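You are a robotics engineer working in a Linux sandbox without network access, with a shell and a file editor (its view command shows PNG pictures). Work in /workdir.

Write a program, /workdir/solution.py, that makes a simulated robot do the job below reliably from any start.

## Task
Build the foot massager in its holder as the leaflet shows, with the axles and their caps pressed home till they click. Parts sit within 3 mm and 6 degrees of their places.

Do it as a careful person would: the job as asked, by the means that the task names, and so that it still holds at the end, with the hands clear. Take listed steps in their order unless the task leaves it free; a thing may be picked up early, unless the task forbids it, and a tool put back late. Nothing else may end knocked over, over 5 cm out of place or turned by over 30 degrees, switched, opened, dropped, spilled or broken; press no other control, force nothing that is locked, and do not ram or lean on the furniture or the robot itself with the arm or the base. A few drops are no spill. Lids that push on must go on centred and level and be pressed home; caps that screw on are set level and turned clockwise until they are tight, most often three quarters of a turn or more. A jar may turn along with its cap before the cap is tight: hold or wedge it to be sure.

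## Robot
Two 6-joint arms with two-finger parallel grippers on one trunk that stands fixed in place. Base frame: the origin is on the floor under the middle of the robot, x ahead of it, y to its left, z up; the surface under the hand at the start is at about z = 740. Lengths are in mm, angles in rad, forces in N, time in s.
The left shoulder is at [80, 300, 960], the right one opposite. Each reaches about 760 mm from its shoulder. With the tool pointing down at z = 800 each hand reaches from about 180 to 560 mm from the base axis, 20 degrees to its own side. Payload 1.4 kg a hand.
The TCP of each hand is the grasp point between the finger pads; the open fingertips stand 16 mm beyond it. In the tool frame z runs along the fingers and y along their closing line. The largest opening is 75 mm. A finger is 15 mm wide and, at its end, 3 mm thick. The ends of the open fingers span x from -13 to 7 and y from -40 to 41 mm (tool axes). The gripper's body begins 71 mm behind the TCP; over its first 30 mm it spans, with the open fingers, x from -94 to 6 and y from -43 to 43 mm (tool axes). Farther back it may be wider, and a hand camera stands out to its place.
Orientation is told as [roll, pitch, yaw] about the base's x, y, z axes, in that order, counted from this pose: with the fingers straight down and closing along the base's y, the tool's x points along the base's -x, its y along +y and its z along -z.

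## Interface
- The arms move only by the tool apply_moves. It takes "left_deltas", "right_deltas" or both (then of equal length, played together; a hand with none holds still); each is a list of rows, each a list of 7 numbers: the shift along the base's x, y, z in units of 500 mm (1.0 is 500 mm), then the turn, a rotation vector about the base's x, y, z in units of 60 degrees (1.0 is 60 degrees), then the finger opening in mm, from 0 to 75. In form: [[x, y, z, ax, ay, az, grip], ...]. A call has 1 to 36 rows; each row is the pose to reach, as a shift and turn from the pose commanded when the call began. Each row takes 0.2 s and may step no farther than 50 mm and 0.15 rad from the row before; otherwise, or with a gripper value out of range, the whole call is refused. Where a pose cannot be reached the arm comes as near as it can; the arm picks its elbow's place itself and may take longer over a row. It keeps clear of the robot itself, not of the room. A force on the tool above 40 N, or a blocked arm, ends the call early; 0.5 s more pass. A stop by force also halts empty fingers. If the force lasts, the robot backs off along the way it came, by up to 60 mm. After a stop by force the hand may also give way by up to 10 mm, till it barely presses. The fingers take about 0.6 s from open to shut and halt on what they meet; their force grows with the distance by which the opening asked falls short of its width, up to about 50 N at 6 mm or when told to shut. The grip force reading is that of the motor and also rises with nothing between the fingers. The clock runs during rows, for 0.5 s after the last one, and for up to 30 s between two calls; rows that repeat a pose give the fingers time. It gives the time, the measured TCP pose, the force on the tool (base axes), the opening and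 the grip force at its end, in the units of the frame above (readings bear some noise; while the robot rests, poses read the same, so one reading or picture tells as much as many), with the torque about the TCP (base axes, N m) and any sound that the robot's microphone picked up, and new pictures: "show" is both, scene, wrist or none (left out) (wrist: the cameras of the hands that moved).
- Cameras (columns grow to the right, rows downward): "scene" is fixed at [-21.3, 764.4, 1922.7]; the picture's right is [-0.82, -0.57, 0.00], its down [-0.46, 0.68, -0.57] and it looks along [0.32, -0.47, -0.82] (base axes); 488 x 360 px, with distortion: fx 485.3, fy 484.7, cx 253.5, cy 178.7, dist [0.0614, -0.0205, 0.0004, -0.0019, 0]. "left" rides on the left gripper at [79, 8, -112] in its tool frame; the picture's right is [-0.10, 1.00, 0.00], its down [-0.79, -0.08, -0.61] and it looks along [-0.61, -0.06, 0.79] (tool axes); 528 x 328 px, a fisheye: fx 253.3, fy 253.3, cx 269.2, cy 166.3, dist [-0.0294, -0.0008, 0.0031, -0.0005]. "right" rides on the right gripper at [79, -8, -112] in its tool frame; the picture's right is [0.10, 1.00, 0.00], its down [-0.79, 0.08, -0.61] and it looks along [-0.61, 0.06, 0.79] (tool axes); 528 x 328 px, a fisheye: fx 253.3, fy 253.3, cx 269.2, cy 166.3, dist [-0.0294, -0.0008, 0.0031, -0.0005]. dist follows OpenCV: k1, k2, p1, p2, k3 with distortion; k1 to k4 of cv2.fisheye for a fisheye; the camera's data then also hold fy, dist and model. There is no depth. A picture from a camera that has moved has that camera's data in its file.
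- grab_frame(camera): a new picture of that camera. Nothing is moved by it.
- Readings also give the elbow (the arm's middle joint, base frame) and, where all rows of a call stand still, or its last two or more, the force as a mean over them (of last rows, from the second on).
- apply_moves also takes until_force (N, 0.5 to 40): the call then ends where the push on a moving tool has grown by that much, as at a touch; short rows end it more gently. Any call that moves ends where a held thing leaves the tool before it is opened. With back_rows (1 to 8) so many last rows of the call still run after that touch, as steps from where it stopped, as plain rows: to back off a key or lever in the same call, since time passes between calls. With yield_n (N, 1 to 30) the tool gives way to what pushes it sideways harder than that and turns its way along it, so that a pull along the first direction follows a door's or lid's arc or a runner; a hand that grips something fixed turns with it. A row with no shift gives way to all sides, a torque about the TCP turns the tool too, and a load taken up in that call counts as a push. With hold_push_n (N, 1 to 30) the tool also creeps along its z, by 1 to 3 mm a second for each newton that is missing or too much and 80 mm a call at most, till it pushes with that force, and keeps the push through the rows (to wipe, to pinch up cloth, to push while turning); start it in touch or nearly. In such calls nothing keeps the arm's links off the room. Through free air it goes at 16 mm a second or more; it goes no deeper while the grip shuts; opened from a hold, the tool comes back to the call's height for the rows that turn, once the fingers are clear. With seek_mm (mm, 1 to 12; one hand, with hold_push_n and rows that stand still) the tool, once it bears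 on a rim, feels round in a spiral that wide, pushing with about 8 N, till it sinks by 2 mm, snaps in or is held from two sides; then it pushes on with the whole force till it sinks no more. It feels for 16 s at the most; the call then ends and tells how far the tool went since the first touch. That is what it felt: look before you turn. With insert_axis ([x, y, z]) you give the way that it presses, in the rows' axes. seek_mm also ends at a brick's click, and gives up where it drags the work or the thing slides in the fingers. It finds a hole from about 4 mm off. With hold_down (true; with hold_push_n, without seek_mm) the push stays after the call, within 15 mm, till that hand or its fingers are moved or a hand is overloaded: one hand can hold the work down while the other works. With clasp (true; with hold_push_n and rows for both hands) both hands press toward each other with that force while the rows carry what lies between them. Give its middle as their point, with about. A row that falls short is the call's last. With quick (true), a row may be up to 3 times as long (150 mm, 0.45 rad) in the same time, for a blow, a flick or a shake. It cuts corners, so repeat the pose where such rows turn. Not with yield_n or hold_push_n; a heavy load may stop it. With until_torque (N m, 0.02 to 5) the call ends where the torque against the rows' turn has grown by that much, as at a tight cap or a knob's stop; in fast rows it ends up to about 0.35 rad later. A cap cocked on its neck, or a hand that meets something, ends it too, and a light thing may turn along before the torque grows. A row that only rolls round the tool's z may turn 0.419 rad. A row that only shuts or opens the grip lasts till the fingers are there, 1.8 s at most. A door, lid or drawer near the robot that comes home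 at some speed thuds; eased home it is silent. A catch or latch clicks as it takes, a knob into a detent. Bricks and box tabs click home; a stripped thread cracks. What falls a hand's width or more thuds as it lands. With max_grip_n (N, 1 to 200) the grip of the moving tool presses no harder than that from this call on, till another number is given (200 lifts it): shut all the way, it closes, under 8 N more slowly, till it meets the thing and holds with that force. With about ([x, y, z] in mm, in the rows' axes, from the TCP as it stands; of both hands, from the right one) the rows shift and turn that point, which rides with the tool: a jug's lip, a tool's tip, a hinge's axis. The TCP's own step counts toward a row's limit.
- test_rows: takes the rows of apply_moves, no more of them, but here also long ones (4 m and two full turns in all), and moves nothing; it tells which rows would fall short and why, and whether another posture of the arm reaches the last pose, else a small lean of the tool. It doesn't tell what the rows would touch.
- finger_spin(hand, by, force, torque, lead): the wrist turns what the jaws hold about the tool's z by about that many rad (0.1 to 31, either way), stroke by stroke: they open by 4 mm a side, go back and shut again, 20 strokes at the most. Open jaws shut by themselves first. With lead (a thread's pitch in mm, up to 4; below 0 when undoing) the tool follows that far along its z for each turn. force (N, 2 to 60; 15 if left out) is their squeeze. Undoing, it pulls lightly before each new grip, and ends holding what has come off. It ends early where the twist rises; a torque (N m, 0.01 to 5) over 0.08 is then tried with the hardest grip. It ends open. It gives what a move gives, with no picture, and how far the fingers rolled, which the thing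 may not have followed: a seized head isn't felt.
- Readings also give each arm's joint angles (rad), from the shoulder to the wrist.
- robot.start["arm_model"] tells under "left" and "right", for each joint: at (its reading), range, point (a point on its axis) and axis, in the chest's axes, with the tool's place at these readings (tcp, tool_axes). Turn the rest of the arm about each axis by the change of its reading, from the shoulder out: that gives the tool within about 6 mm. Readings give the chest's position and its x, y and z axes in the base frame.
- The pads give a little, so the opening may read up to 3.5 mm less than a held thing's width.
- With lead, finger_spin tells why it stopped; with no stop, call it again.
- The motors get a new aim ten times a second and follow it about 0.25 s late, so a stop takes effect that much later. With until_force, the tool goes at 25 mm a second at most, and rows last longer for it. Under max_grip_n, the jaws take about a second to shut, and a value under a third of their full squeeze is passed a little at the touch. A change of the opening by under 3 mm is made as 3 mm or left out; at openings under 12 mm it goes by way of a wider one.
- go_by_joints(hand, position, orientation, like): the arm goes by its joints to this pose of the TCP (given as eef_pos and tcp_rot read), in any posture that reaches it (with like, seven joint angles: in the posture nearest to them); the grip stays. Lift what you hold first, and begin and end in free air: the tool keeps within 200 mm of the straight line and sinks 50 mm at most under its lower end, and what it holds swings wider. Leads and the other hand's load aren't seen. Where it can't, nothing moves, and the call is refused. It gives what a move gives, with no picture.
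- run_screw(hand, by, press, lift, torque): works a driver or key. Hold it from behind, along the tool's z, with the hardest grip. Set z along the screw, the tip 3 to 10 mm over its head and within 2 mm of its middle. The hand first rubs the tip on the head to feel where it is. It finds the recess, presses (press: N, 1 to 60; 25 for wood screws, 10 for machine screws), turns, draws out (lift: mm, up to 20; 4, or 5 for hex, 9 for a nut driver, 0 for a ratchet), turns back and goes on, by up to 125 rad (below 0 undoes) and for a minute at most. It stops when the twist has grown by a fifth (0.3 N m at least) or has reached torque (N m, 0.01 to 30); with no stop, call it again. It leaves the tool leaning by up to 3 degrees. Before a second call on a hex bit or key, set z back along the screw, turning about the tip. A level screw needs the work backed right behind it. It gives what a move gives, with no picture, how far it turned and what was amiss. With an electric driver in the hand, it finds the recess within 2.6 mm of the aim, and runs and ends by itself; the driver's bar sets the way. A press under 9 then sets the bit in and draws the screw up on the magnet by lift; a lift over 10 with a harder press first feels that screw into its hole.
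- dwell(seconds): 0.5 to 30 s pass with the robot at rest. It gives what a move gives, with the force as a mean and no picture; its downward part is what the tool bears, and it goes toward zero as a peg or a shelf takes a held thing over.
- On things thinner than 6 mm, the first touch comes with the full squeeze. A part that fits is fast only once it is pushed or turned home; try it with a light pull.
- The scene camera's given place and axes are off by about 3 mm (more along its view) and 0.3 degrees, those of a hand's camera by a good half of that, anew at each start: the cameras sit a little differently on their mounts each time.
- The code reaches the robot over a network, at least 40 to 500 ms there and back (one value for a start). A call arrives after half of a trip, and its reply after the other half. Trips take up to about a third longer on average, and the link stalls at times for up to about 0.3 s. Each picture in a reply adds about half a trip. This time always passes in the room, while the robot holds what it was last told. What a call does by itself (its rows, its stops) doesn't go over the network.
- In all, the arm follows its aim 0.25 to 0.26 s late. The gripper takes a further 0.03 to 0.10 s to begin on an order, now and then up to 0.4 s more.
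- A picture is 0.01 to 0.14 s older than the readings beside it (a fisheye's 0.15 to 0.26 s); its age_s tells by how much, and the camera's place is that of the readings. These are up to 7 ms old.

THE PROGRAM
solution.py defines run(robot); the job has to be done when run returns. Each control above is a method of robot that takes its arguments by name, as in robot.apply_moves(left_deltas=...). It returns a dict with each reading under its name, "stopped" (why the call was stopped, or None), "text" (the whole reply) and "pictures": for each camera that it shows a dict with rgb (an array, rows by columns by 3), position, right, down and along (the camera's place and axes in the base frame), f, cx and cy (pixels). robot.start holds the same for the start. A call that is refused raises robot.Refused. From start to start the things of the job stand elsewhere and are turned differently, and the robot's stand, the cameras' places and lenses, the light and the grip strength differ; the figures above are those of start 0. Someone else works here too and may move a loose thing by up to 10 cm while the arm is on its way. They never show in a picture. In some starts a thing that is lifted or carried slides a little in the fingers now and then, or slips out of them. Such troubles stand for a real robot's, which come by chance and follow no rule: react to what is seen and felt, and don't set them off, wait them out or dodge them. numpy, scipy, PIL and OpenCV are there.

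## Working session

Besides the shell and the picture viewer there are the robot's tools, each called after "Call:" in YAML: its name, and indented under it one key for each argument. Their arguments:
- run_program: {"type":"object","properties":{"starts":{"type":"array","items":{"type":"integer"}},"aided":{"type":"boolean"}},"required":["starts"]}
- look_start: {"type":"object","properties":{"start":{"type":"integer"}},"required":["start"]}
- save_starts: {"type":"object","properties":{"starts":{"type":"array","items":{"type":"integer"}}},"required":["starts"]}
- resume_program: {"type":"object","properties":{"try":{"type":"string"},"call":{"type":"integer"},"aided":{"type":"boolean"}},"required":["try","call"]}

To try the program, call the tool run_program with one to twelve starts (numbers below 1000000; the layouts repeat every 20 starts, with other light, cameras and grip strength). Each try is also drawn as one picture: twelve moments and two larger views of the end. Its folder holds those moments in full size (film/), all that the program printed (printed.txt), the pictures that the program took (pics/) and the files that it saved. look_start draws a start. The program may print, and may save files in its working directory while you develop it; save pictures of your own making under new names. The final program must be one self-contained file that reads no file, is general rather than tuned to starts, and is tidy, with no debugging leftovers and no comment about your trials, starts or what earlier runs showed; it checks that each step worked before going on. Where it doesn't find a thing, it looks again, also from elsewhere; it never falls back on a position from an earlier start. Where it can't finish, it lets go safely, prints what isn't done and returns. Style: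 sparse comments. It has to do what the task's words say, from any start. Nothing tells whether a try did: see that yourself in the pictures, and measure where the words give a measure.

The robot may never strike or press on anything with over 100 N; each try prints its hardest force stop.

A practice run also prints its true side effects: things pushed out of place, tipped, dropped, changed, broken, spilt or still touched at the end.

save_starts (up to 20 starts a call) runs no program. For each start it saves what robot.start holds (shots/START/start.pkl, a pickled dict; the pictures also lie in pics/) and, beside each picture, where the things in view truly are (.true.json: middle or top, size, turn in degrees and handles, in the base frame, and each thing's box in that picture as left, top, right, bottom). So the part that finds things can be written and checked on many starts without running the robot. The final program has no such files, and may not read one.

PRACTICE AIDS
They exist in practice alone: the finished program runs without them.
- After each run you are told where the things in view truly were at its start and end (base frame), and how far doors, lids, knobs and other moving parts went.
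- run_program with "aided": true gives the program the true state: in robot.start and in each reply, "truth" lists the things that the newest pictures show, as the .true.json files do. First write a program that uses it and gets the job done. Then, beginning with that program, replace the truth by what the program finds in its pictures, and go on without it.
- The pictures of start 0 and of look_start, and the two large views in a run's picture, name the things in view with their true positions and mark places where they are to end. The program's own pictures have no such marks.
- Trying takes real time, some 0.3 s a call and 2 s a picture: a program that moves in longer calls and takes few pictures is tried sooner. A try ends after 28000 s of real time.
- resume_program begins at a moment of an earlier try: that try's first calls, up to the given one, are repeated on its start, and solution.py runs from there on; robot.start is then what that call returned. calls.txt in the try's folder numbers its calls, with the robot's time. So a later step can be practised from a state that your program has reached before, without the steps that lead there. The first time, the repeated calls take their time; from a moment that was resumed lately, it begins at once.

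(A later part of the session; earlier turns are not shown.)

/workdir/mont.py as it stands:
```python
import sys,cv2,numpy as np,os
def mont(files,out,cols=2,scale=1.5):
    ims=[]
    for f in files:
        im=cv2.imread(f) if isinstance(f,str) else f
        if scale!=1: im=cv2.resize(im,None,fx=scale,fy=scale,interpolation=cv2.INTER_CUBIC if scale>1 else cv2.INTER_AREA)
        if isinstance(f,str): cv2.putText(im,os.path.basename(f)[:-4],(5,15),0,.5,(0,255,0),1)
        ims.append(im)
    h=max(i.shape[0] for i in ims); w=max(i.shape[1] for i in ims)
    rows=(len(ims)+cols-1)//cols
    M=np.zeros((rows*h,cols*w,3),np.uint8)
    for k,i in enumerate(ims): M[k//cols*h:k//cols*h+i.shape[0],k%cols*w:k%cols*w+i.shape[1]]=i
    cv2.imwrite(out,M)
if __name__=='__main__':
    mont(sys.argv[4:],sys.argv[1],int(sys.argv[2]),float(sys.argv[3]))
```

```bash
cd /workdir && for s in 15 14; do grep -v "^  look\|^  settle\|CHECKPOINT\|registered" runs/049_start$s/log.txt | cut -c1-240; echo; done
```

```text
  MAP #5 22
  MAP #19  +kno[ 189. -149.]
SURVEY #24 {'holder': 1, 'stand': 1, 'board': 2, 'roller': 12, 'cap': 3, 'axle': 3, 'leaflet': 1} 6
PUT #25 knobbed roller right [ 406. -314.  740.] to [ 166. -220.  740.] [ 0.05  0.5  -0.87]
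  width 35.4 in hand [-14.41  -0.68  26.63] [ 0.49 -0.01 -0.87] 0.56
  left #42 [ 165. -221.  740.] heard  True
  MAP #57  +kno[ 143. -227.][ 0.96  0.26 -0.  ]1.00
  found #57 [ 143. -227.  759.] True
  MAP #61  +kno[ 166. -220.][ 0. -0.  1.]0.64
ASIDE knobbed roller [ 166. -220.  740.]
PLAN #61 the knobbed roller at 140 mm over hole 2 right [ 166. -220.  740.] [-0.5  -0.01 -0.87]
  width 35.8 in hand [-15.42  -0.3   28.62] [ 0.5   0.01 -0.87] 0.05
RELAY leave [ 380. -360.  740.]
  back #77 [ 379. -360.  740.] heard 
PUT #78 cap right [257. -76. 740.] to [ 158. -220.  740.] [ 0.05 -0.5  -0.87]
  width 20.8 in hand [-5.27 -0.89 19.63] [ 0.51  0.01 -0.86] 0.97
  left #102 [ 158. -220.  740.] heard  True
  MAP #117  +cap[ 170. -220.][-0.95  0.32  0.  ]0.75
  found #117 [ 170. -220.  751.] True
  MAP #120  +cap[ 163. -230.][-0.4   0.92  0.  ]0.79
ASIDE cap [ 163. -230.  751.]
SAY TROUBLE no cap is within reach
PUT #122 ribbed roller right [464. 113. 740.] to [ 634. -110.  740.] [ 0.77 -0.01 -0.64]
  width 36.5 in hand [27.42 -1.16 32.3 ] [-0.76 -0.   -0.65] 0.42
  left #139 [ 633. -112.  740.] heard  True
  MAP #141  +rib[ 655. -114.][-1.    0.09 -0.  ]1.00
  found #141 [ 655. -114.  759.] True
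  MAP #144  +rib[ 631. -111.][ 0. -0.  1.]1.00
ASIDE ribbed roller [ 631. -111.  740.]
PLAN #144 the ribbed roller at 140 mm over hole 3 left [ 631. -111.  740.] [ 0.6  -0.56 -0.57]
  width 37.0 in hand [25.64  0.33 28.85] [-0.82  0.   -0.57] 0.56
RELAY leave [ 260. -270.  740.]
  back #173 [ 263. -274.  740.] heard 
PUT #174 ribbed roller left [322. 427. 740.] to [172. 200. 740.] [ 0.18 -0.47 -0.87]
  width 35.4 in hand [-17.54  -0.18  25.89] [ 0.5   0.   -0.86] 0.84
  left #192 [170. 201. 740.] heard  True
  MAP #211  +rib[185. 190.][-0.85  0.53 -0.  ]0.68
  found #211 [185. 190. 759.] True
  MAP #215  +rib[179. 184.][-0.46  0.89 -0.  ]0.66
ASIDE ribbed roller [179. 184. 759.]
SAY TROUBLE no ribbed roller is within reach
PUT #217 knobbed roller left [ 311. -110.  740.] to [699. 585. 740.] [ 0.17 -0.8  -0.57]
  width 36.6 in hand [29.35 -0.71 27.91] [-0.83  0.01 -0.56] 0.64
  left #233 [696. 584. 740.] heard  True
  MAP #235  +kno[714. 600.][-0.73 -0.69  0.  ]1.00
  found #235 [714. 600. 759.] True
ASIDE knobbed roller [522. 180. 740.]
PLAN #238 the knobbed roller at 140 mm over hole 2 left [522. 180. 740.] [ 0.49 -0.49 -0.72]
  width 37.0 in hand [17.48 -0.38 20.74] [-0.73 -0.03 -0.68] 0.45
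RELAY leave [ 305. -135.  740.]
  back #255 [ 307. -134.  740.] heard 

  MAP #5 23
SURVEY #24 {'holder': 1, 'stand': 1, 'board': 2, 'roller': 12, 'cap': 3, 'axle': 3, 'leaflet': 1} 6
PUT #25 knobbed roller right [ 308. -164.  740.] to [166. -40. 740.] [-0.17  0.47 -0.87]
  width 36.3 in hand [-16.31  -2.52  27.74] [ 0.51  0.02 -0.86] 0.51
   #37 ["right hand out of reach, approached as far as the arm can: row 1 (row 1: the arm would meet the robot's body; short by 3.0 mm and 0.017 rad)"]
SAY TROUBLE the right arm was stopped (out of reach)
RELAY leave [ 455. -375.  740.]
PUT #58 cap right [ 402. -279.  740.] to [158. 160. 740.] [ 0.18  0.47 -0.87]
  width 20.7 in hand [-2.84 -1.04 20.11] [ 0.5  -0.01 -0.86] 0.97
   #81 ["right hand out of reach, approached as far as the arm can: row 1 (row 1: the arm would meet the robot's body; short by 10.0 mm and 0.017 rad)"]
SAY TROUBLE the right arm was stopped (out of reach)
RELAY leave [ 335. -240.  740.]
PUT #95 ribbed roller right [282. 207. 740.] to [ 599. -154.  740.] [ 0.16  0.48 -0.87]
SAY TROUBLE the right arm does not get to its place
PUT #118 ribbed roller left [282. 206. 740.] to [172. -20. 740.] [ 0.14  0.48 -0.87]
  width 36.1 in hand [-15.95  -0.72  25.73] [ 0.49 -0.02 -0.87] 0.87
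  left #134 [172. -19. 740.] heard  True
  MAP #136  +rib[173. -19.][-0. -0.  1.]0.58
  found #136 [173. -19. 740.] True
  MAP #139  +rib[172. -20.][-0.  0.  1.]0.95
ASIDE ribbed roller [172. -20. 740.]
PLAN #139 the ribbed roller at 140 mm over hole 3 right [172. -20. 740.] [-0.5   0.   -0.87]
  MAP #141  -mid[238.  26.]
  MAP #143  +end[217.  91.]
   #146 ["right hand out of reach, approached as far as the arm can: row 2 (row 2: the arm would meet the robot's body; short by 6.0 mm and 0.0 rad)"]
SAY TROUBLE the right arm was stopped (out of reach)
PUT #150 knobbed roller right [ 596. -229.  740.] to [ 749. -425.  740.] [ 0.44  0.69 -0.57]
  width 36.1 in hand [28.11 -1.65 28.2 ] [-0.83  0.01 -0.56] 0.54
  left #168 [ 748. -425.  740.] heard  True
  MAP #170  +kno[ 752. -424.][-0. -0.  1.]1.00
  found #170 [ 752. -424.  740.] True
  MAP #173  +kno[ 752. -425.][ 0. -0.  1.]0.91
ASIDE knobbed roller [ 752. -425.  740.]
PLAN #173 the knobbed roller at 140 mm over hole 2 right [ 752. -425.  740.] [ 0.8  -0.15 -0.57]
  width 35.2 in hand [27.58 -1.01 29.57] [-0.81 -0.02 -0.58] 0.63
RELAY leave [ 560. -435.  740.]
  back #191 [ 560. -434.  740.] heard 
```

```bash
cd /workdir && sed -n '/^PUT #95/,/^PUT #118/p' runs/049_start14/log.txt | cut -c1-200; awk '$1>=96 && $1<=116' runs/049_start14/moves.txt | cut -c1-300; sed -n '/^  found #235/,/^ASIDE/p' runs/049_start15/log.txt | cut -c1-200; python3 mont.py /tmp/m.png 2 0.75 runs/049_start14/o099_right.jpg runs/049_start14/o143_right.jpg runs/049_start15/o238_left.jpg runs/049_start15/o215_left.jpg 2>&1 | tail -1; ls runs/049_start14/o09* runs/049_start14/o10* runs/049_start15/o23* runs/049_start15/o21*
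```

```text
PUT #95 ribbed roller right [282. 207. 740.] to [ 599. -154.  740.] [ 0.16  0.48 -0.87]
  registered right [-0.3  3.4  4.4] [ 1.  -0.2 -0.3]
  look #97 right moved [-0.2  3.2  3.7] 1.14deg sup 9906989803  0.4s
  look #99 right moved [1.1 0.2 0.5] 0.25deg sup 990580992  0.3s
SAY TROUBLE the right arm does not get to its place
  look #118 scene moved [0.1 0.1 0.1] 0.01deg sup 99099559999958889909905  0.4s
PUT #118 ribbed roller left [282. 206. 740.] to [172. -20. 740.] [ 0.14  0.48 -0.87]
96 right 31 daim [ 1372.5   319.4  -908.4  -222.3   435.8 -1163.4] dq [ 1373.6   281.6  -951.4  -112.3   409.8 -1157.6] lag [ -0.  -2.  26. -61.  25.  -6.] F [-3.  -7.2  0.2] tau [ 0.02 -0.91 -2.24 -1.86  0.06 -0.09] q [ 1.16  0.89  1.14  0.58  1.49 -0.15]
98 right 5 daim [ -20.    68.7   89.6 -100.   -24.4    4.4] dq [ -13.8   68.4   56.4 -104.9   -2.3   -5. ] lag [ -6.  -2.  59. -56.   3.   4.] F [0.  0.5 2.2] tau [-0.04  1.18  0.77  0.21  0.04 -0.09] q [ 1.15  0.96  1.2   0.48  1.49 -0.15]
100 right 15 daim [ -3.9 -46.5  28.3 -43.5 -26.5 -38.1] dq [ -0.8  -1.6  21.4 -40.2 -14.6 -29.4] lag [ -9. -47.  66. -59.  -9.  -5.] F [1.1 5.  0.6] tau [-0.5   1.07  1.7   1.1   0.13 -0.05] q [ 1.14  0.96  1.22  0.44  1.48 -0.18]
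101 right 5 daim [  9.5  46.7 -52.3  59.4  24.6  22. ] dq [  2.8   2.1 -11.    6.7  19.1  13.7] lag [-3. -2. 25. -7. -3.  3.] F [-4.2 -7.7  1.4] tau [-0.28 -0.87 -2.1  -1.57  0.08 -0.12] q [ 1.15  0.96  1.21  0.44  1.5  -0.17]
102 right 5 daim [ 2.8 -4.2 -5.  -6.3  3.3 -0.8] dq [ -0.9  -0.7 -10.9   4.1  -0.2   0.5] lag [  1.  -6.  31. -17.   0.   2.] F [-0.1 -2.4  0.4] tau [ 0.03 -0.02 -0.52 -0.47 -0.03 -0.01] q [ 1.15  0.96  1.2   0.45  1.5  -0.17]
103 right 5 daim [ -0.9   0.4 -10.9   4.3  -2.9  -0.6] dq [ 0.8  0.5 -5.5  2.2 -6.9 -0.2] lag [ -1.  -6.  25. -15.   4.   2.] F [-1.2 -3.6 -0.1] tau [ 0.01 -0.17 -0.64 -0.51  0.   -0.03] q [ 1.15  0.96  1.19  0.45  1.49 -0.17]
104 right 5 daim [ 0.8  0.7 -5.5  2.6 -3.6 -0.2] dq [-0.1  0.8 -3.7 -0.2 -0.2  0.1] lag [  0.  -6.  24. -12.   1.   1.] F [-1.2 -4.9  0.8] tau [-0.09 -0.4  -0.97 -0.72  0.01 -0.1 ] q [ 1.15  0.96  1.19  0.45  1.49 -0.17]
105 right 5 daim [-0.1  0.8 -3.7  0.5 -0.7 -0.1] dq [ 1.   0.7 -4.5  1.3  0.1  1.7] lag [ -1.  -6.  25. -13.  -0.  -0.] F [-2.7 -5.1  0.6] tau [ 0.13 -0.44 -1.27 -0.99 -0.04 -0.05] q [ 1.15  0.96  1.18  0.45  1.49 -0.17]
106 right 5 daim [ 1.   0.7 -4.5  1.6  1.2  1.3] dq [ 0.4  0.1 -3.8 -2.7  2.8 -1.9] lag [-0. -5. 24. -9. -2.  3.] F [-2.7 -5.5  0.8] tau [ 0.06 -0.62 -1.54 -1.2  -0.05 -0.08] q [ 1.15  0.97  1.18  0.45  1.49 -0.17]
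107 right 5 daim [ 0.4  0.2 -3.8 -1.5  1.7 -1.8] dq [-0.9  0.5  5.2 -4.   0.3 -0.1] lag [ 1. -5. 15. -6. -0.  1.] F [-2.  -4.   0.2] tau [-0.01 -0.48 -1.13 -0.85 -0.   -0.1 ] q [ 1.15  0.97  1.18  0.44  1.49 -0.17]
108 right 5 daim [-0.9  0.1  5.2 -3.7 -0.5  0.4] dq [ 0.2 -0.4  1.8 -0.2 -3.   0.1] lag [ -0.  -5.  18. -10.   2.   1.] F [-1.2 -3.3  0.5] tau [ 0.01  0.08 -0.4  -0.38 -0.   -0.05] q [ 1.15  0.97  1.19  0.44  1.49 -0.17]
109 right 5 daim [ 0.2 -0.4  1.8 -0.5 -1.7  0.1] dq [-1.2 -0.2  3.7 -3.2 -1.9  0.2] lag [ 1. -5. 16. -7.  2.  1.] F [-2.9 -6.9  0.6] tau [-0.06 -0.58 -1.45 -1.09 -0.   -0.12] q [ 1.15  0.97  1.19  0.44  1.49 -0.17]
110 right 5 daim [-1.2 -0.3  3.7 -2.8 -2.9  0.1] dq [ 1.5  0.4 -3.5  0.2 -3.2  1.3] lag [ -1.  -6.  23. -10.   3.   0.] F [-1.6 -2.8  0.4] tau [-0.   -0.12 -0.67 -0.58 -0.03 -0.04] q [ 1.15  0.97  1.19  0.44  1.48 -0.17]
111 right 5 daim [ 0.7  0.5 -3.5  0.4 -2.7  0.9] dq [ 0.6 -0.  -0.1 -0.  -0.4 -1.7] lag [ -1.  -5.  20. -10.   0.   3.] F [-2.5 -4.7  0.8] tau [-0.23 -0.39 -1.37 -1.11  0.09 -0.07] q [ 1.15  0.97  1.19  0.44  1.48 -0.17]
112 right 5 daim [ 0.5 -0.  -0.1 -0.  -0.4 -1.2] dq [-0.7  1.3 -0.4 -0.2  0.3  0.3] lag [-0. -7. 20. -9. -0.  1.] F [-1.8 -5.   0.6] tau [ 0.24 -0.46 -1.38 -1.08 -0.04 -0.08] q [ 1.15  0.97  1.18  0.44  1.48 -0.17]
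113 right 5 daim [ 0.2  1.  -0.4 -0.1  1.9  0.3] dq [-0.5 -0.1 -0.2 -2.  -0.  -0.1] lag [ 0. -5. 20. -8.  2.  2.] F [-2.5 -6.   0.4] tau [-0.1  -0.63 -1.45 -1.1   0.04 -0.09] q [ 1.15  0.97  1.18  0.44  1.48 -0.17]
114 right 5 daim [-0.5 -0.1 -0.2 -1.5 -0.6 -0.1] dq [ 0.4  0.4 -8.8  2.2  3.  -0.2] lag [ -0.  -6.  29. -11.  -2.   2.] F [-3.4 -6.   0.9] tau [ 0.   -0.29 -1.23 -1.03  0.01 -0.11] q [ 1.15  0.97  1.18  0.44  1.49 -0.17]
115 right 7 daim [ -11.1  -76.6 -115.2  162.4    1.6   -3.1] dq [ -5.6 -17.5 -91.7 141.2  -1.2  -0.1] lag [ -6. -65.   5.  10.   1.  -1.] F [-0.7 -0.8 -2.7] tau [-0.08 -1.5  -1.08 -0.36 -0.02 -0.1 ] q [ 1.14  0.95  1.08  0.58  1.49 -0.17]
116 right 4 daim [ 21.2  -0.4  38.  -60.2  -0.    0.4] dq [ 7.2 -0.3 -7.   0.2 -0.2 -1.2] lag [  8. -65.  50. -50.   1.   0.] F [ 2.3  4.4 -1.3] tau [ 0.25 -0.12  0.92  0.97 -0.11  0.01] q [ 1.15  0.95  1.08  0.58  1.49 -0.17]
  found #235 [714. 600. 759.] True
  look #238 left moved [0. 0. 0.] 0.00deg sup   0.1s
CHECKPOINT 238 clock 570.7 wall 480 cpu 108
ASIDE knobbed roller [522. 180. 740.]
runs/049_start14/o094_right.jpg
runs/049_start14/o095_scene.jpg
runs/049_start14/o097_right.jpg
runs/049_start14/o099_right.jpg
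runs/049_start15/o211_left.jpg
runs/049_start15/o215_left.jpg
runs/049_start15/o217_scene.jpg
runs/049_start15/o219_left.jpg
runs/049_start15/o233_left.jpg
runs/049_start15/o235_scene.jpg
runs/049_start15/o238_left.jpgls: cannot access 'runs/049_start14/o10*': No such file or directory
```

```bash
cd /workdir && sed -n '1,464p' src/50*.py
```

```text
SIGHTED = [60, 60, 0.15, 0.002, 0.002, 0.2]


def lever(arm):
    """Carries a step (shift, turn) of a body over to a point of it that lies arm away."""
    out = np.eye(6)
    out[:3, 3:] = np.cross(arm, np.eye(3))
    return out


def search(score, covariance, first=3000):
    """The step with the best score, by rounds of ever narrower draws."""
    draw = np.random.default_rng(1)
    root = np.linalg.cholesky(covariance + 1e-12 * np.eye(len(covariance)))
    steps = np.zeros((1, len(root)))
    for count, scale in ((first, 1.2), (600, 0.35), (400, 0.18), (300, 0.09), (200, 0.05)):
        tries = steps[draw.integers(len(steps), size=count)] + scale * draw.normal(size=(count, len(root)))
        steps = np.vstack([steps, tries])
        worth = score(steps @ root.T) - 0.004 * norm(steps) ** 2
        steps = steps[np.argsort(-worth)[:12]]
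    return root @ steps[0], worth.max()


class Thing:
    """A rigid body whose pose is kept relative to its parent: the room, another thing or a hand."""

    def __init__(self, kind, local, parent=None):
        self.kind, self.local, self.parent = kind, local, parent
        self.index, self.shade, self.support, self.clash = None, 0.0, 0.0, 0.0
        self.seen, self.shown, self.strikes, self.tries = 0, 0, 0, 0
        self.fallen, self.examined = False, False

    @property
    def frame(self):
        return self.parent.frame @ self.local if self.parent else self.local

    @property
    def place(self):
        return self.frame[:3, 3]

    @property
    def gainsaid(self):
        """Whether the last pictures showed the cloth in its place; a glossy face may mirror some."""
        return self.clash > (0.5 if self.support > 0.6 else 0.2)

    def hulls(self):
        frame = self.frame
        return [carry(frame, hull) for hull in self.kind.hulls]

    def nudge(self, step):
        self.local = bump(self.local, step)

    def slope(self, size):
        rows = np.eye(size)[self.index]
        if self.parent:
            base = self.parent.frame
            rows = np.kron(np.eye(2), base[:3, :3]) @ rows + lever(self.place - base[:3, 3]) @ self.parent.slope(size)
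        return rows


class Map:
    """The things, the scene camera and the faults of the arms, estimated together from outlines in pictures."""

    def __init__(self):
        self.bodies, self.things, self.arms, self.doubt = [], [], [], np.zeros((0, 0))
        self.racked, self.stand_heading, self.lost = [-1, 0, 1], 0.0, []

    def add(self, body, spread):
        body.index = len(self.doubt) + np.arange(len(spread))
        self.doubt = np.pad(self.doubt, (0, len(spread)))
        self.loosen(body, spread)
        self.bodies.append(body)
        if getattr(body, "kind", None):
            self.things.append(body)
        return body

    def remove(self, thing):
        children = [other for other in self.things if other.parent is thing]
        if thing.kind is STAND:
            self.racked, self.stand_heading = self.slots(thing), heading(thing.frame)
        for child in children:
            self.remove(child)
        keep = np.setdiff1d(np.arange(len(self.doubt)), thing.index)
        self.doubt = self.doubt[np.ix_(keep, keep)]
        self.bodies.remove(thing)
        self.things.remove(thing)
        for body in self.bodies:
            body.index = np.searchsorted(keep, body.index)

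    def slots(self, stand):
        return [round(axle.local[0, 3] / STAND_PITCH) for axle in self.things if axle.parent is stand]

    def rack(self, stand, slot):
        return self.add(Thing(AXLE, pose([slot * STAND_PITCH, 0, 8]), stand), [0.7, 0.7, 0.2, 0.015, 0.015, 0])

    def lose(self, part):
        """Takes a part off the map that may now lie anywhere and any way up."""
        self.remove(part)
        self.lost.append(part.kind)

    def loosen(self, body, spread):
        """Adds doubt about a body: a spread for each of its numbers, or rows of numbers that vary together."""
        modes = np.diag(spread) if np.ndim(spread) == 1 else spread
        self.doubt[np.ix_(body.index, body.index)] += modes.T @ modes

    def fade(self, index, share):
        self.doubt[index] *= share
        self.doubt[:, index] *= share

    def put(self, thing, parent, local, spread):
        thing.parent, thing.local = parent, local
        self.fade(thing.index, 0)
        self.loosen(thing, spread)

    def hand_over(self, thing, parent):
        size, frame = len(self.doubt), thing.frame
        before = thing.slope(size)
        thing.parent, thing.local = parent, inverse(parent.frame) @ frame if parent else frame
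        after = thing.slope(size)
        own = after[:, thing.index].copy()
        after[:, thing.index] = 0
        change = np.eye(size)
        change[thing.index] = own.T @ (before - after)
        self.doubt = change @ self.doubt @ change.T

    def of(self, family):
        return [thing for thing in self.things if thing.kind.family == family]

    def relative(self, body, other):
        """How the pose of body as seen from other depends on the estimate."""
        size = len(self.doubt)
        return body.slope(size) - lever(body.frame[:3, 3] - other.frame[:3, 3]) @ other.slope(size)

    def nudge(self, step):
        for body in self.bodies:
            body.nudge(step[body.index])

    def stage(self, view):
        """Draws what the view should show: how many bodies cover each pixel, and where the robot hides them."""
        view.frame = view.mount.frame @ view.offset
        view.things = [thing for thing in self.things if view.covers(thing.hulls()[0])]
        view.crowd, view.robot = np.zeros(view.shape, np.uint8), view.shelf()
        for thing in view.things:
            for hull in thing.hulls() if thing.kind is not LEAFLET else ():
                layer = np.zeros(view.shape, np.uint8)
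                view.paint(layer, hull, 1)
                view.crowd += layer
        for arm in self.arms:
            for hull in arm.hulls(arm is view.mount):
                if view.covers(hull):
                    view.paint(view.robot, hull, 1, grow=2)

    def contour(self, view, thing):
        """The open points of the thing's outline and holes with their outward directions, in space and in pixels."""
        frame, held = thing.frame, thing.parent is view.mount
        parts = [(hull, thing.kind.colour) for hull in thing.hulls()]
        if unit(view.eye - thing.place) @ frame[:3, 2] > 0.35:
            parts += [(carry(frame, hole), "hole") for hole in thing.kind.holes]
        for hull, look in parts:
            points, outward = outline(hull, view.eye, (1.5 if look == "hole" else 3.0) / view.focal[0])
            pixels = view.project(points)
            normals = unit(view.project(points + 0.1 * outward) - pixels)
            inner, outer = pixels - 2 * normals, pixels + 2.5 * normals
            clear = view.pick(view.valid, inner) & view.pick(view.valid, outer) > 0
            clear &= held | (view.pick(view.robot, pixels) == 0)
            if look == "hole":
                clear &= held | (view.pick(view.crowd, pixels) <= len(thing.kind.hulls))
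                clear &= np.ptp(pixels, axis=0).max() > 6
            else:
                clear &= (view.pick(view.crowd, outer) == 0) & (view.pick(view.crowd, inner) <= 1)
            if clear.sum() > 3:
                yield look, points[clear], outward[clear], pixels[clear], normals[clear]

    def vagueness(self, mount):
        """How the pose of a camera's mount beside the holder depends on the estimate, and its covariance."""
        holders = self.of("holder")
        rows = self.relative(mount, holders[0]) if holders else mount.slope(len(self.doubt))
        return rows, rows @ self.doubt @ rows.T

    def probes(self, view, things):
        """Points just inside and just outside the open outlines, more of them where these bend."""
        pairs = [np.zeros((2, 0, 3))]
        for thing in things:
            margin = min(0.02 * norm(thing.place - view.eye), thing.kind.block[1] / 2)
            for look, points, outward, _, normals in self.contour(view, thing):
                way = np.cumsum(0.1 + np.minimum(norm(normals - np.roll(normals, 1, 0)), 0.8))
                some = np.searchsorted(way, np.linspace(0, way[-1], max(int(way[-1] / 0.6), 12)))
                if look in ("wood", "red"):
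                    pairs.append([points[some] + side * margin * outward[some] for side in (-1, 1)])
        return np.concatenate(pairs, 1)

    def register(self, views, body, spread):
        """Searches for a hand or a thing that is too far off for outlines to be traced; gives rows and their step."""
        hand, tests = body in self.arms, []
        for view in views:
            self.stage(view)
            image = view.wood.astype(np.float32) - view.blue - view.white
            things = [thing for thing in view.things
                      if (view.mount is body and thing.parent not in self.arms if hand else thing is body)]
            if things and not hand:
                own = np.zeros(view.shape, np.uint8)
                view.paint(own, body.hulls()[0], 1)
                image = 2 * view.red - np.abs(image) if body.kind is CAP else image * (view.crowd <= own)
            pairs = self.probes(view, things)
            pairs = pairs[:, np.any(view.pick(image, view.project(pairs)) != 0, 0)]
            if pairs.shape[1] > 4:
                image = cv2.GaussianBlur(image.astype(np.float32), (0, 0), 2.5)
                tests.append((view, image, pairs[:, ::pairs.shape[1] // 150 + 1]))

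        def score(steps):
            moved = (body.frame @ inverse(bump(body.frame, steps)) if hand
                     else body.parent.frame @ bump(body.local, steps) @ inverse(body.frame))
            worth = 0
            for view, image, pairs in tests:
                within, beside = (view.pick(image, view.project(carry(moved, points))) for points in pairs)
                worth += (np.minimum(within, 0) + np.maximum(within, 0) * np.maximum(-beside, 0) * 2).mean(1)
            return worth

        if not tests:
            return None
        rows = self.vagueness(body)[0] if hand else np.eye(len(self.doubt))[body.index]
        before = self.doubt.copy()
        self.loosen(body, spread)
        step, worth = search(score, rows @ self.doubt @ rows.T)
        if worth > score(np.zeros((1, 6)))[0] + 0.35:
            return rows, step
        self.doubt = before

    def trace(self, view, thing, doubt, slack):
        """The offsets of the thing's edges in the view from where they are expected, and their slopes."""
        rows = self.relative(thing, view.mount)
        vague = rows @ doubt @ rows.T
        slopes, offsets, count = [], [], 0
        for look, points, outward, pixels, normals in self.contour(view, thing):
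            pull = outward * norm(view.project(points + 0.1 * outward) - pixels)[:, None] * 10
            slope = np.c_[pull, np.cross(points - thing.place, pull)]
            reach = min(2.5 * np.sqrt(np.einsum("ni,ij,nj->n", slope, vague, slope).mean()) + slack, 14)
            offset, found = view.edges(pixels, normals, reach if thing.seen else min(reach, slack + 2), look)
            slopes.append(np.c_[slope, np.eye(2)[int(look == "hole")] + 0 * pixels][found])
            offsets.append(offset[found])
            count += len(found)
        return (rows, np.vstack(slopes), np.concatenate(offsets), count) if count else None

    def fit(self, views, only=None, astray=()):
        """Fits the estimate to the views; astray names bodies that may be far off, each with how far."""
        def gain(doubt, rows):
            return doubt @ rows.T @ inverse(rows @ doubt @ rows.T + np.diag(np.repeat([0.04, 1e-6], 3)))

        size = len(self.doubt)
        total, leads = np.zeros(size), []
        for rows, step in filter(None, (self.register(views, body, spread) for body, spread in astray)):
            step = gain(self.doubt, rows) @ step
            self.nudge(step)
            total += step
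            leads.append(rows)
        prior = doubt = self.doubt
        for rows in leads:
            doubt = doubt - 0.9 * gain(doubt, rows) @ rows @ doubt
        for slack in (3.0, 3.0, 2.2, 1.8):
            traces = []
            for view in views:
                self.stage(view)
                traces += [(view, thing, self.trace(view, thing, doubt, slack))
                           for thing in view.things if not only or thing in only]
            traces = [(view, thing, *found) for view, thing, found in traces if found]
            step = np.zeros(size)
            for scale in (2 * slack, slack, slack / 2, slack / 3):
                info, pull = np.zeros((size, size)), np.zeros(size)
                for view, thing, rows, slope, offset, _ in traces:
                    if len(offset) < 4:
                        continue
                    weight = 4 / (1 + ((offset - slope[:, :6] @ (rows @ step)) / scale) ** 2) ** 2
                    a, b = slope.T * weight @ slope, slope.T * weight @ offset
                    pixel = norm(thing.place - view.eye) / view.focal[0]
                    shift = np.hypot(0.12, 0.2 * pixel)
                    flaws = np.r_[np.full(3, shift), np.full(3, shift / max(thing.kind.block)), 0.4, 0.5]
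                    share = np.eye(8) - a @ inverse(a + np.diag(flaws ** -2.0))
                    used = np.flatnonzero(rows.any(0))
                    info[np.ix_(used, used)] += rows[:, used].T @ (share @ a)[:6, :6] @ rows[:, used]
                    pull += rows.T @ (share @ b)[:6]
                doubt = np.linalg.solve(np.eye(size) + prior @ info, prior)
                step = doubt @ (pull + info @ total) - total
            self.nudge(step)
            total += step
        self.doubt = (doubt + doubt.T) / 2
        for thing in only or self.things:
            thing.support, thing.clash, thing.shown = 0.0, 0.0, 0
        for view, thing, rows, slope, offset, count in traces:
            close = np.sum(np.abs(offset - slope[:, :6] @ (rows @ step)) < 1.3)
            thing.support, thing.shown = max(thing.support, close / max(count, 12)), max(thing.shown, count)
        for view in views:
            self.stage(view)
            for thing in view.things:
                if not only or thing in only:
                    self.judge(view, thing)

    @staticmethod
    def bare(view, thing, margin):
        """The share of the thing's outline, taken margin pixels inside, at which the view shows the table cloth."""
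        hull = thing.hulls()[0]
        if not view.covers(hull):
            return None
        points, outward = outline(hull, view.eye, 3.0 / view.focal[0])
        pixel = norm(thing.place - view.eye) / view.focal[0]
        inner = view.project(points - min(max(margin * pixel, thing.kind.grooves), thing.kind.block[1]) * outward)
        clear = view.pick(view.valid, inner) > 0
        if thing.parent is not view.mount:
            clear &= view.pick(view.robot, inner) == 0
        return view.pick(view.blue, inner[clear]).mean() if clear.sum() >= max(6, 0.3 * len(clear)) else None

    @staticmethod
    def vacant(view, thing):
        """Whether the view lacks the thing's outline and shows cloth or paper in much of its place."""
        hull = thing.hulls()[0]
        inner = view.project(hull.mean(0) + 0.75 * (outline(hull, view.eye, 0.01)[0] - hull.mean(0)))
        return thing.support < 0.25 and view.pick(view.blue | view.white & ~view.wood, inner).mean() > 0.4

    def judge(self, view, thing):
        """Notes how far the picture gainsays the thing, and whether it is of light or dark wood."""
        bare = self.bare(view, thing, 2.5)
        if bare is None:
            return
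        thing.clash = max(thing.clash, bare)
        thing.seen += thing.support > 0.4
        from_above = not thing.parent and not thing.fallen and unit(view.eye - thing.place)[2] > 0.6
        if thing.kind.family in SHADES and from_above and bare < 0.15:
            points, outward = outline(thing.hulls()[0], view.eye, 2.0 / view.focal[0])
            top = thing.hulls()[0].mean(0)
            top[2] = 2 * top[2] - TABLE
            face = top + (points - top) * [0.55, 0.55, 0]
            inner, outer = view.project(face), view.project(points + 12 * outward)
            clear = (view.pick(view.blue | ~view.valid, inner, 1) == 0) & (view.pick(view.robot, inner) == 0)
            own = inner[clear & (view.pick(view.crowd, inner) == 1)]
            cloth = view.pick(view.light, outer)[view.pick(view.blue, outer) > 0]
            if len(own) > 5 and len(cloth) > 5:
                red, green, blue = (np.percentile(view.pick(plane, own), 60) for plane in cv2.split(view.rgb))
                hue = (green - blue) / max(red - blue, 5)
                light = np.log(((red + green + blue) / 3 + 1) ** 2 / np.percentile(cloth, 70) / view.cloth)
                thing.shade += np.clip((hue - 0.52) / 0.1 + (light - 0.15) / 0.8, -1.5, 1.5)
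                thing.kind = SHADES[thing.kind.family][int(thing.shade > 0)]

    @staticmethod
    def fringe(view, thing):
        """The share of the thing's outline that borders on wood which nothing accounts for."""
        points, outward = outline(thing.hulls()[0], view.eye, 2.0 / view.focal[0])
        outer = view.project(points + 3.5 * norm(thing.place - view.eye) / view.focal[0] * outward)
        return np.mean(view.pick(view.wood & (cv2.dilate(view.crowd, np.ones((3, 3))) == 0) & (view.robot == 0), outer))

    def detect(self, view):
        """Adds what lies on the table in the view and is not known yet."""
        self.stage(view)
        added, sightings = [], sorted(self.sightings(view), key=lambda sighting: -sighting[0])
        for _, kind, frame in sightings:
            if kind is STAND and np.cos(heading(frame) - self.stand_heading) < 0:
                frame = frame @ standing(0, 0, np.pi, 0)
            thing = Thing(kind, frame)
            middle = kind.hulls[0].mean(0)
            core = carry(frame, middle + (kind.hulls[0][::3] - middle) * [[[0.2]], [[0.5]], [[0.8]]]).reshape(-1, 3)
            if (len(self.of(kind.family)) >= STOCK[kind.family] + SURPLUS * (kind not in FITTINGS)
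                    or np.mean(view.pick(view.crowd | view.robot * (kind is not HOLDER), view.project(core)) > 0) > 0.5
                    or any(block_distance(carry(inverse(other.frame), core), other.kind.block).min() < 0
                           for other in self.things if other.parent not in self.arms)
                    or (self.bare(view, thing, 5) or 0) > 0.5):
                continue
            added.append(self.add(thing, SIGHTED))
            for slot in self.racked if kind is STAND else ():
                self.rack(thing, slot)
            self.stage(view)
        if added:
            self.fit([view], [thing for thing in self.things if thing in added or thing.parent in added])
        for thing in added:
            lost = [kind for kind in self.lost if kind.family == thing.kind.family]
            if lost and thing.kind.family == "roller":
                self.rethink(view, thing, [frame for _, kind, frame in sightings if kind is RIBBED])
            if thing.support < 0.3 or self.fringe(view, thing) > 0.25:
                self.remove(thing)
            elif lost:
                thing.kind, thing.fallen = thing.kind if thing.kind in lost else lost[0], True
                self.lost.remove(thing.kind)

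    def rethink(self, view, roller, rivals):
        """Seen end on, a lying roller has the outline of an upright one; the place of its hole tells which it is."""
        def trial(frame):
            self.put(roller, None, frame, SIGHTED)
            self.fit([view], [roller])
            return roller.support, roller.frame

        middle = RIBBED.height / 2 * UP
        rivals = [frame if (view.eye - frame[:3, 3]) @ frame[:3, 2] > 0 else frame @ end_for_end(RIBBED)
                  for frame in rivals if norm(carry(frame, middle) - carry(roller.frame, middle)) < 15]
        trial(max(map(trial, [roller.frame, *rivals[:5]]), key=lambda result: result[0])[1])

    def restock(self, view):
        """Looks for a lost axle in the stand, into which it may have fallen back."""
        for stand, slot in itertools.product(self.of("stand"), (-1, 0, 1)):
            if AXLE in self.lost and slot not in self.slots(stand):
                axle = self.rack(stand, slot)
                self.fit([view], [axle])
                if axle.support > 0.45 and not axle.gainsaid:
                    self.lost.remove(AXLE)
                else:
                    self.remove(axle)

    def sightings(self, view):
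        patterns = [(kind, rests) for kind, rests in UPRIGHT if not (kind in FITTINGS and self.of(kind.family))]
        patterns += [(kind, rests) for kind, rests in TOPPLED if kind.family in {lost.family for lost in self.lost}]
        known = cv2.dilate(view.crowd, np.ones((3, 3), np.uint8))
        for leaflet in self.of("leaflet"):
            view.paint(known, leaflet.hulls()[0], 1)
        for colour, own in (("wood", view.wood & ~view.red), ("red", view.red)):
            free = (cv2.dilate(own.astype(np.uint8), np.ones((3, 3), np.uint8)) > 0) & ~view.blue & (known == 0)
            patches = cv2.morphologyEx(free.astype(np.uint8), cv2.MORPH_OPEN, np.ones((3, 3)))
            count, labels = cv2.connectedComponents(patches)
            for label in range(1, count):
                pixels = np.argwhere(labels == label)[:, ::-1]
                spots = view.on_plane(pixels, TABLE + 12)
                near = (spots[:, 0] > 140) & (spots[:, 0] < 760) & (np.abs(spots[:, 1]) < 760)
                near &= unit(view.eye - spots)[:, 2] > 0.45
                for kind, rests in patterns if near.sum() > 8 else ():
                    if kind.colour == colour:
                        yield from self.match(view, kind, rests, pixels[near], spots[near].mean(0), free)

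    @staticmethod
    def match(view, kind, rests, pixels, spot, free):
        """Slides the outline of the kind, in each of its resting poses, over a patch of pixels."""
        middle = kind.hulls[0].mean(0)
        for rest in rests:
            centre = carry(rest, middle)
            frame = shifted(rest, np.r_[spot[:2] - centre[:2], TABLE])
            points, outward = outline(carry(frame, kind.hulls[0]), view.eye, 0.004)
            rim = view.project(points)
            area = cv2.contourArea(rim.astype(np.float32))
            if len(pixels) < 0.2 * area:
                return
            some = np.linspace(0, len(rim), 32, endpoint=False).astype(int)
            normals = unit(view.project(points + 0.1 * outward) - rim)[some]
            rim = rim[some] - view.project(carry(frame, middle))
            margin = min(max(1.6, 0.08 * np.sqrt(area)), 0.2 * norm(rim).min() + 1)
            tries = pixels[(pixels % max(int(margin / 1.4), 1) == 0).all(1)]
            rings = rim - margin * normals, rim + margin * normals, rim / 2
            inner, outer, core = (tries[:, None] + ring for ring in rings)
            worth = (view.pick(free, inner) * (0.35 + 0.65 * view.pick(view.blue, outer)) - 0.3 * view.pick(free, outer)
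                     - view.pick(view.blue, inner) - view.pick(view.blue, core)).mean(1)
            while len(worth) and worth.max() > 0.5:
                best = tries[worth.argmax()]
                at = view.on_plane(best, TABLE + centre[2])
                yield worth.max() + 0.5 * (kind.block[0] > 50), kind, shifted(rest, np.r_[at[:2] - centre[:2], TABLE])
                worth[norm(tries - best) < 0.6 * np.sqrt(area)] = 0

    def find_leaflet(self, view, holder):
        """Looks behind the holder for the white foot and sides of the leaflet on the cloth."""
        foot, side = np.linspace(-200, 200, 15), np.linspace(10, 90, 5)
        inner = carry(LEAFLET_SLOPE, np.vstack([grid((7,), foot, (0,)), grid(side, (-205, 205), (0,))]))
        outer = np.vstack([grid((-8,), foot, (0,)), carry(LEAFLET_SLOPE, grid(side, (-220, 220), (0,)))])
        guess = np.array([holder.place[0] + 220, holder.place[1] + 60, 0])
        white, blue = (cv2.GaussianBlur(mask.astype(np.float32), (0, 0), 1.2) for mask in (view.white, view.blue))

        def score(steps):
            within, beside = (view.project(carry(standing(*(guess + steps).T), points)) for points in (inner, outer))
            return (view.pick(white, within) * (0.3 + 0.7 * view.pick(blue, beside)) - view.pick(blue, within)).mean(1)

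        step, worth = search(score, np.diag([25.0, 70.0, 0.09]) ** 2, 8000)
        if worth > 0.55:
            self.add(Thing(LEAFLET, standing(*(guess + step)) @ LEAFLET_SLOPE), [6, 10, 0.5, 0.002, 0.01, 0.02])
```

```bash
cd /workdir && python3 mont.py /tmp/m.png 2 0.75 runs/049_start14/o099_right.jpg runs/049_start14/o143_right.jpg runs/049_start15/o238_left.jpg runs/049_start15/o215_left.jpg runs/049_start14/o150_scene.jpg runs/049_start14/o141_right.jpg; ls runs/049_start14/o14* runs/049_start14/o15*
```

```text
runs/049_start14/o141_right.jpg
runs/049_start14/o143_right.jpg
runs/049_start14/o150_scene.jpg
runs/049_start14/o152_right.jpg
runs/049_start14/o154_right.jpg
runs/049_start14/o157_right.jpg
```

View /tmp/m.png

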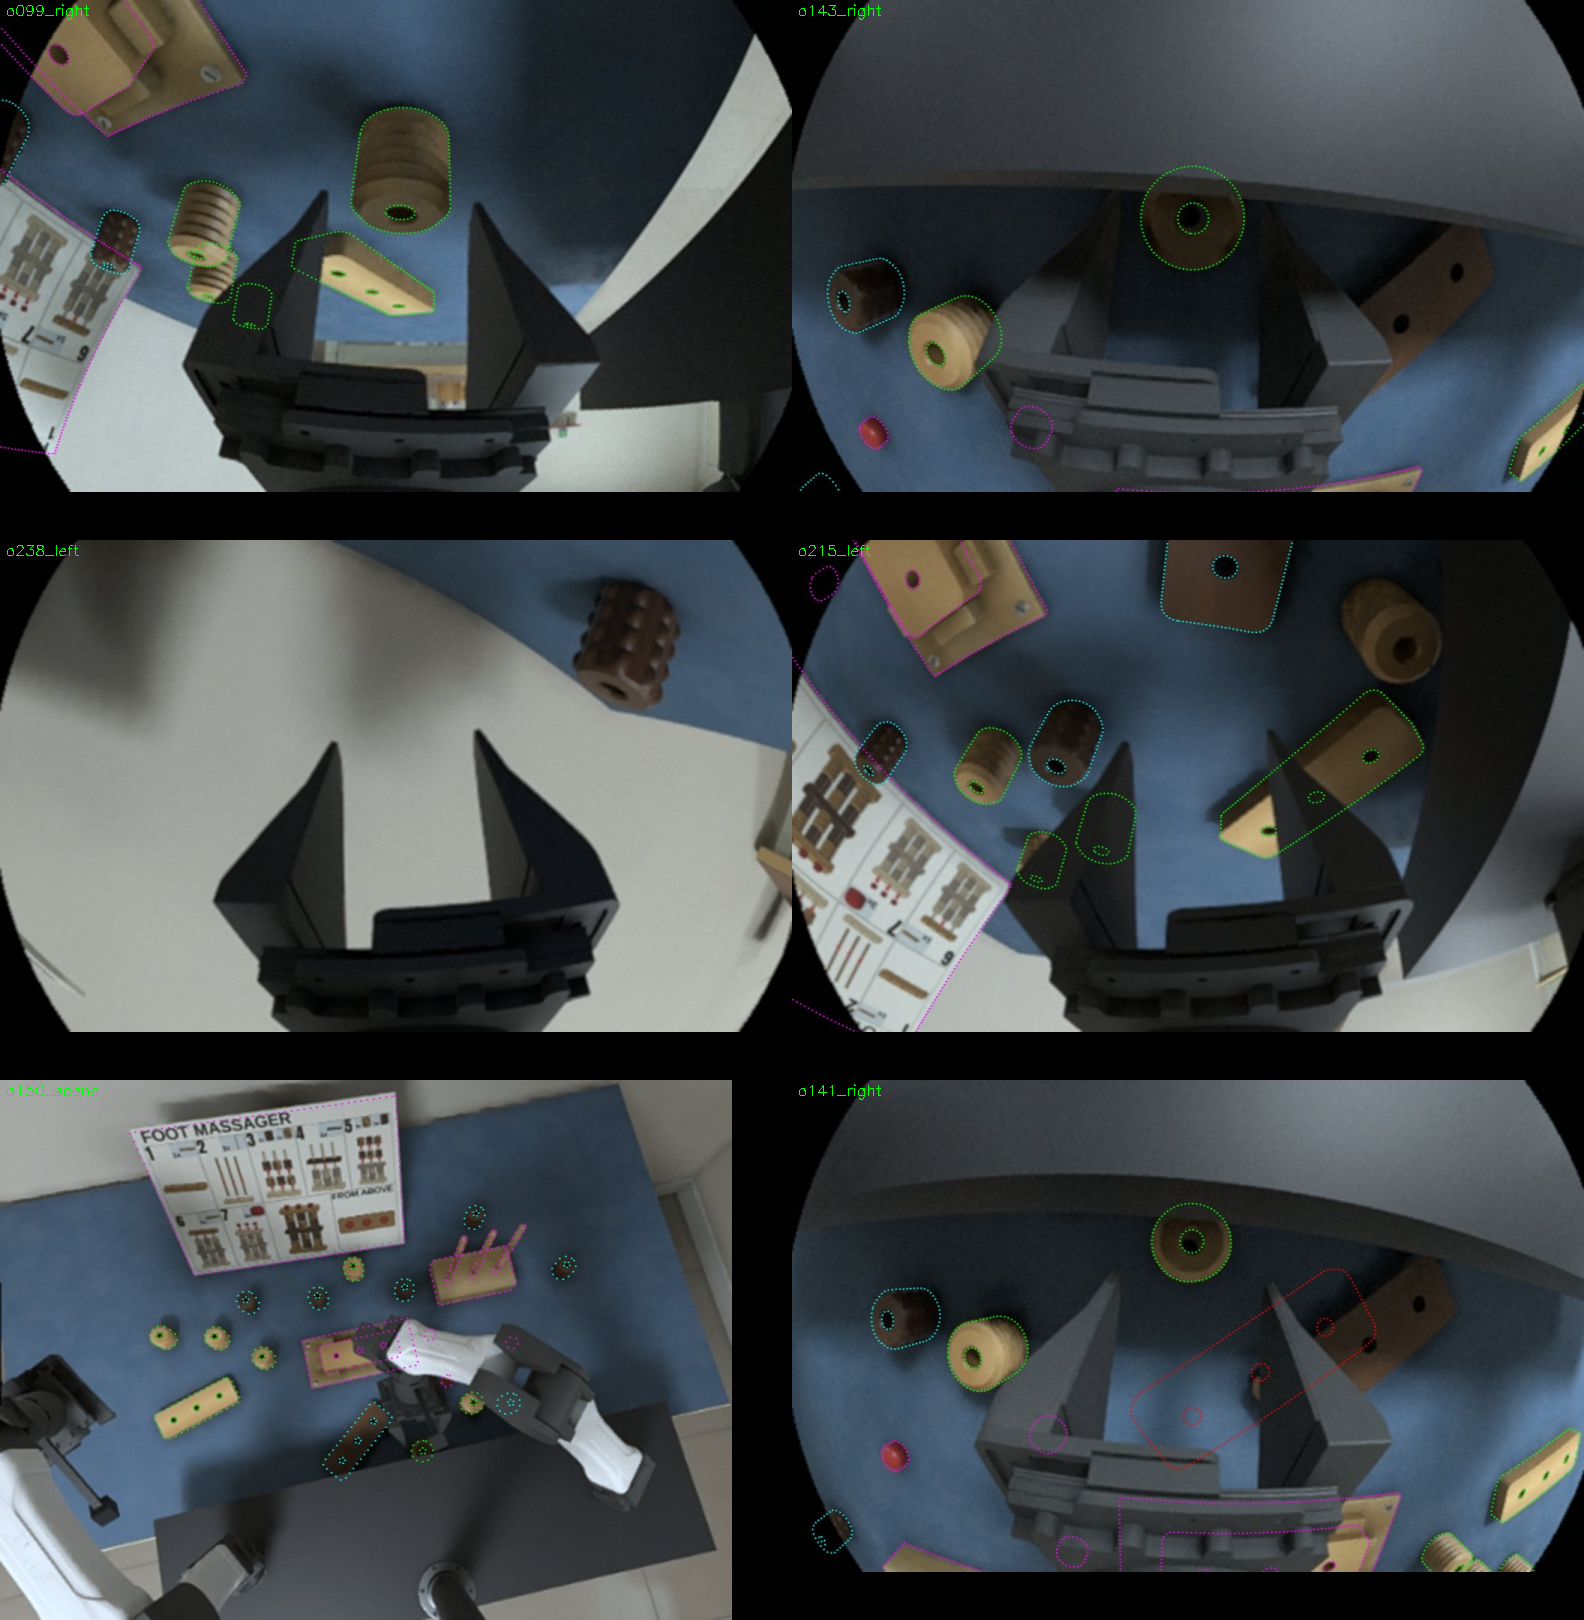

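```bash
cd /workdir && sed -n '35,43p;79,88p;144,151p' runs/049_start14/calls.txt; awk '($1>=35 && $1<=43)||($1>=78 && $1<=88)||($1>=144 && $1<=152)' runs/049_start14/moves.txt | sed 's/daim.*lag/lag/; s/tau.*q \[/q [/' | cut -c1-200; sed -n '/^PUT #58/,/^PUT #95/p' runs/049_start14/log.txt | cut -c1-220; grep -l "go_by_joints" runs/03[7-9]*/calls.txt runs/04*/calls.txt | xargs grep -c go_by_joints
```

```text
35 72.8 s apply_moves
36 72.9 s grab_frame
37 74.5 s apply_moves
38 75.3 s go_by_joints
39 76.2 s go_by_joints
40 77.3 s apply_moves
41 79.3 s apply_moves
42 88.3 s apply_moves
43 88.5 s grab_frame
79 152.0 s apply_moves
80 152.2 s grab_frame
81 153.7 s apply_moves
82 154.5 s go_by_joints
83 155.8 s apply_moves
84 158.4 s apply_moves
85 159.9 s apply_moves
86 161.1 s apply_moves
87 169.2 s apply_moves
88 169.3 s grab_frame
144 292.3 s apply_moves
145 294.0 s apply_moves
146 295.0 s apply_moves
147 295.9 s go_by_joints
148 296.8 s go_by_joints
149 298.8 s apply_moves
150 299.0 s grab_frame
151 308.6 s apply_moves
35 right 14 lag [  3.  26. -28. -14.  17. -15.] F [-3.7 -2.   1.3] q [0.8  0.7  1.8  1.04 1.18 0.66]
37 right 4 lag [0. 0. 0. 0. 0. 0.] F [ 0.  -1.7  2.1] q [0.8  0.7  1.8  1.03 1.18 0.66]
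40 right 1 lag [ 2.  0.  0.  0. -0.  0.] F [-0.1 -0.7 -0.3] q [0.8  0.7  1.8  1.03 1.18 0.66]
41 right 6 lag [ -7. -30. -21.  32.  -1.   1.] F [-0.3 -0.2 -2.3] q [0.8  0.61 1.77 1.16 1.18 0.66]
42 right 20 lag [ -6.  17. -15. -23. -20.   9.] F [-3.4  1.7  1.1] q [-0.52  0.77  1.68  0.8   0.98  1.33]
78 left 7 lag [ -6.  14.  10. -21.   8.   7.] F [ 0.1 -0.6  0.2] q [-0.44 -0.03  1.59  1.34  1.58  0.02]
79 right 24 lag [ -4.  25. -22. -11. -14. -18.] F [-5.1 -8.   0.8] q [1.06 1.18 0.9  1.25 1.04 1.17]
81 right 6 lag [0. 0. 0. 0. 0. 0.] F [-5.3 -6.4  0.6] q [1.06 1.18 0.89 1.25 1.05 1.17]
83 right 1 lag [-0. -0.  1. -0. -0.  0.] F [-3.9 -6.9  1. ] q [1.06 1.18 0.89 1.25 1.05 1.17]
84 right 9 lag [ -3.  15. -12.  37.  24.  -5.] F [-5.2 -6.7  0.7] q [1.02 1.19 0.73 1.41 1.05 1.11]
85 right 3 lag [ 10. -44.   8.  30.  24.  26.] F [ 1.2  2.5 -0.7] q [1.03 1.19 0.74 1.42 1.05 1.13]
86 right 2 lag [  9. -44.   3.  27.  24.  24.] F [ 1.4  1.8 -2.2] q [1.03 1.19 0.72 1.42 1.05 1.13]
87 right 22 lag [ -2.  16. -12.   1.   0.  26.] F [0.6 0.2 1.4] q [-0.21  0.59  2.08  0.76  1.09  0.98]
144 right 7 lag [ 10. -31.  17.  -8.  36.  24.] F [ 2.8  1.8 -0.5] q [0.88 0.81 1.79 0.89 1.14 0.75]
145 right 5 lag [-3. -2.  0. 16. -0.  3.] F [-0.2 -1.9  1.5] q [0.89 0.82 1.79 0.89 1.16 0.75]
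146 right 5 lag [0. 0. 0. 0. 0. 0.] F [ 0.6  2.  -1.8] q [0.88 0.81 1.79 0.9  1.15 0.75]
149 right 6 lag [ -8. -34. -20.  27.  21. -11.] F [-1.8 -0.5 -2.1] q [0.83 0.77 1.69 1.07 1.17 0.69]
151 right 33 lag [  9.  19.  18. -34.  13.   7.] F [ 0.3 -1.4  1.6] q [-0.06  0.82  1.49  0.26  0.77 -0.85]
PUT #58 cap right [ 402. -279.  740.] to [158. 160. 740.] [ 0.18  0.47 -0.87]
  look #60 right moved [-1.   1.3 -0.2] 0.30deg sup 009900883967  0.4s
  look #62 right moved [0.5 0.6 0.3] 0.07deg sup 009900595909  0.3s
  settle #74 10 10 calls [ 3.9 -0.4 -0.3 -0.3  0.  -0.5] -> [ 3.6 -2.  -0.4 -0.5 -0.6  0.2]
  look #76 right moved [ 0.7 -1.  -0.2] 0.17deg sup 06900796909 load [-2.8 -1.  20.1] [ 28.7  -0.7 -49.2] 0.97 0.3s
  width 20.7 in hand [-2.84 -1.04 20.11] [ 0.5  -0.01 -0.86] 0.97
  look #80 right moved [ 0.3 -0.2 -2.1] 0.18deg sup 498000000709000090 load [-3.  -1.  20.3] [ 28.7  -0.7 -49.2] 0.72 0.4s
   #81 ["right hand out of reach, approached as far as the arm can: row 1 (row 1: the arm would meet the robot's body; short by 10.0 mm and 0.017 rad)"]
SAY TROUBLE the right arm was stopped (out of reach)
RELAY leave [ 335. -240.  740.]
  registered right [-3.4  1.6  1.9] [-0.5  0.6 -0.4]
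  look #88 right moved [-2.   0.6  0.5] 0.69deg sup 599999703980095 load [-3.  -1.  20.5] [ 28.7  -0.7 -49.2] 1.00 0.4s
  settle #91 2 2 calls [ 2.6 -2.7 -1.3 -0.7  0.1 -0.1] -> [ 1.4 -1.3 -1.  -0.5  0.1  0.5]
  look #94 right moved [-0.2  0.9 -0.9] 0.10deg sup 099999603990002  0.4s
  look #95 scene moved [ 0.2 -0.   0.1] 0.02deg sup 99999559999095889999995  0.4s
PUT #95 ribbed roller right [282. 207. 740.] to [ 599. -154.  740.] [ 0.16  0.48 -0.87]
runs/038_start59/calls.txt:2
runs/045_start59/calls.txt:2
runs/048_start15/calls.txt:2
runs/049_start14/calls.txt:5
```

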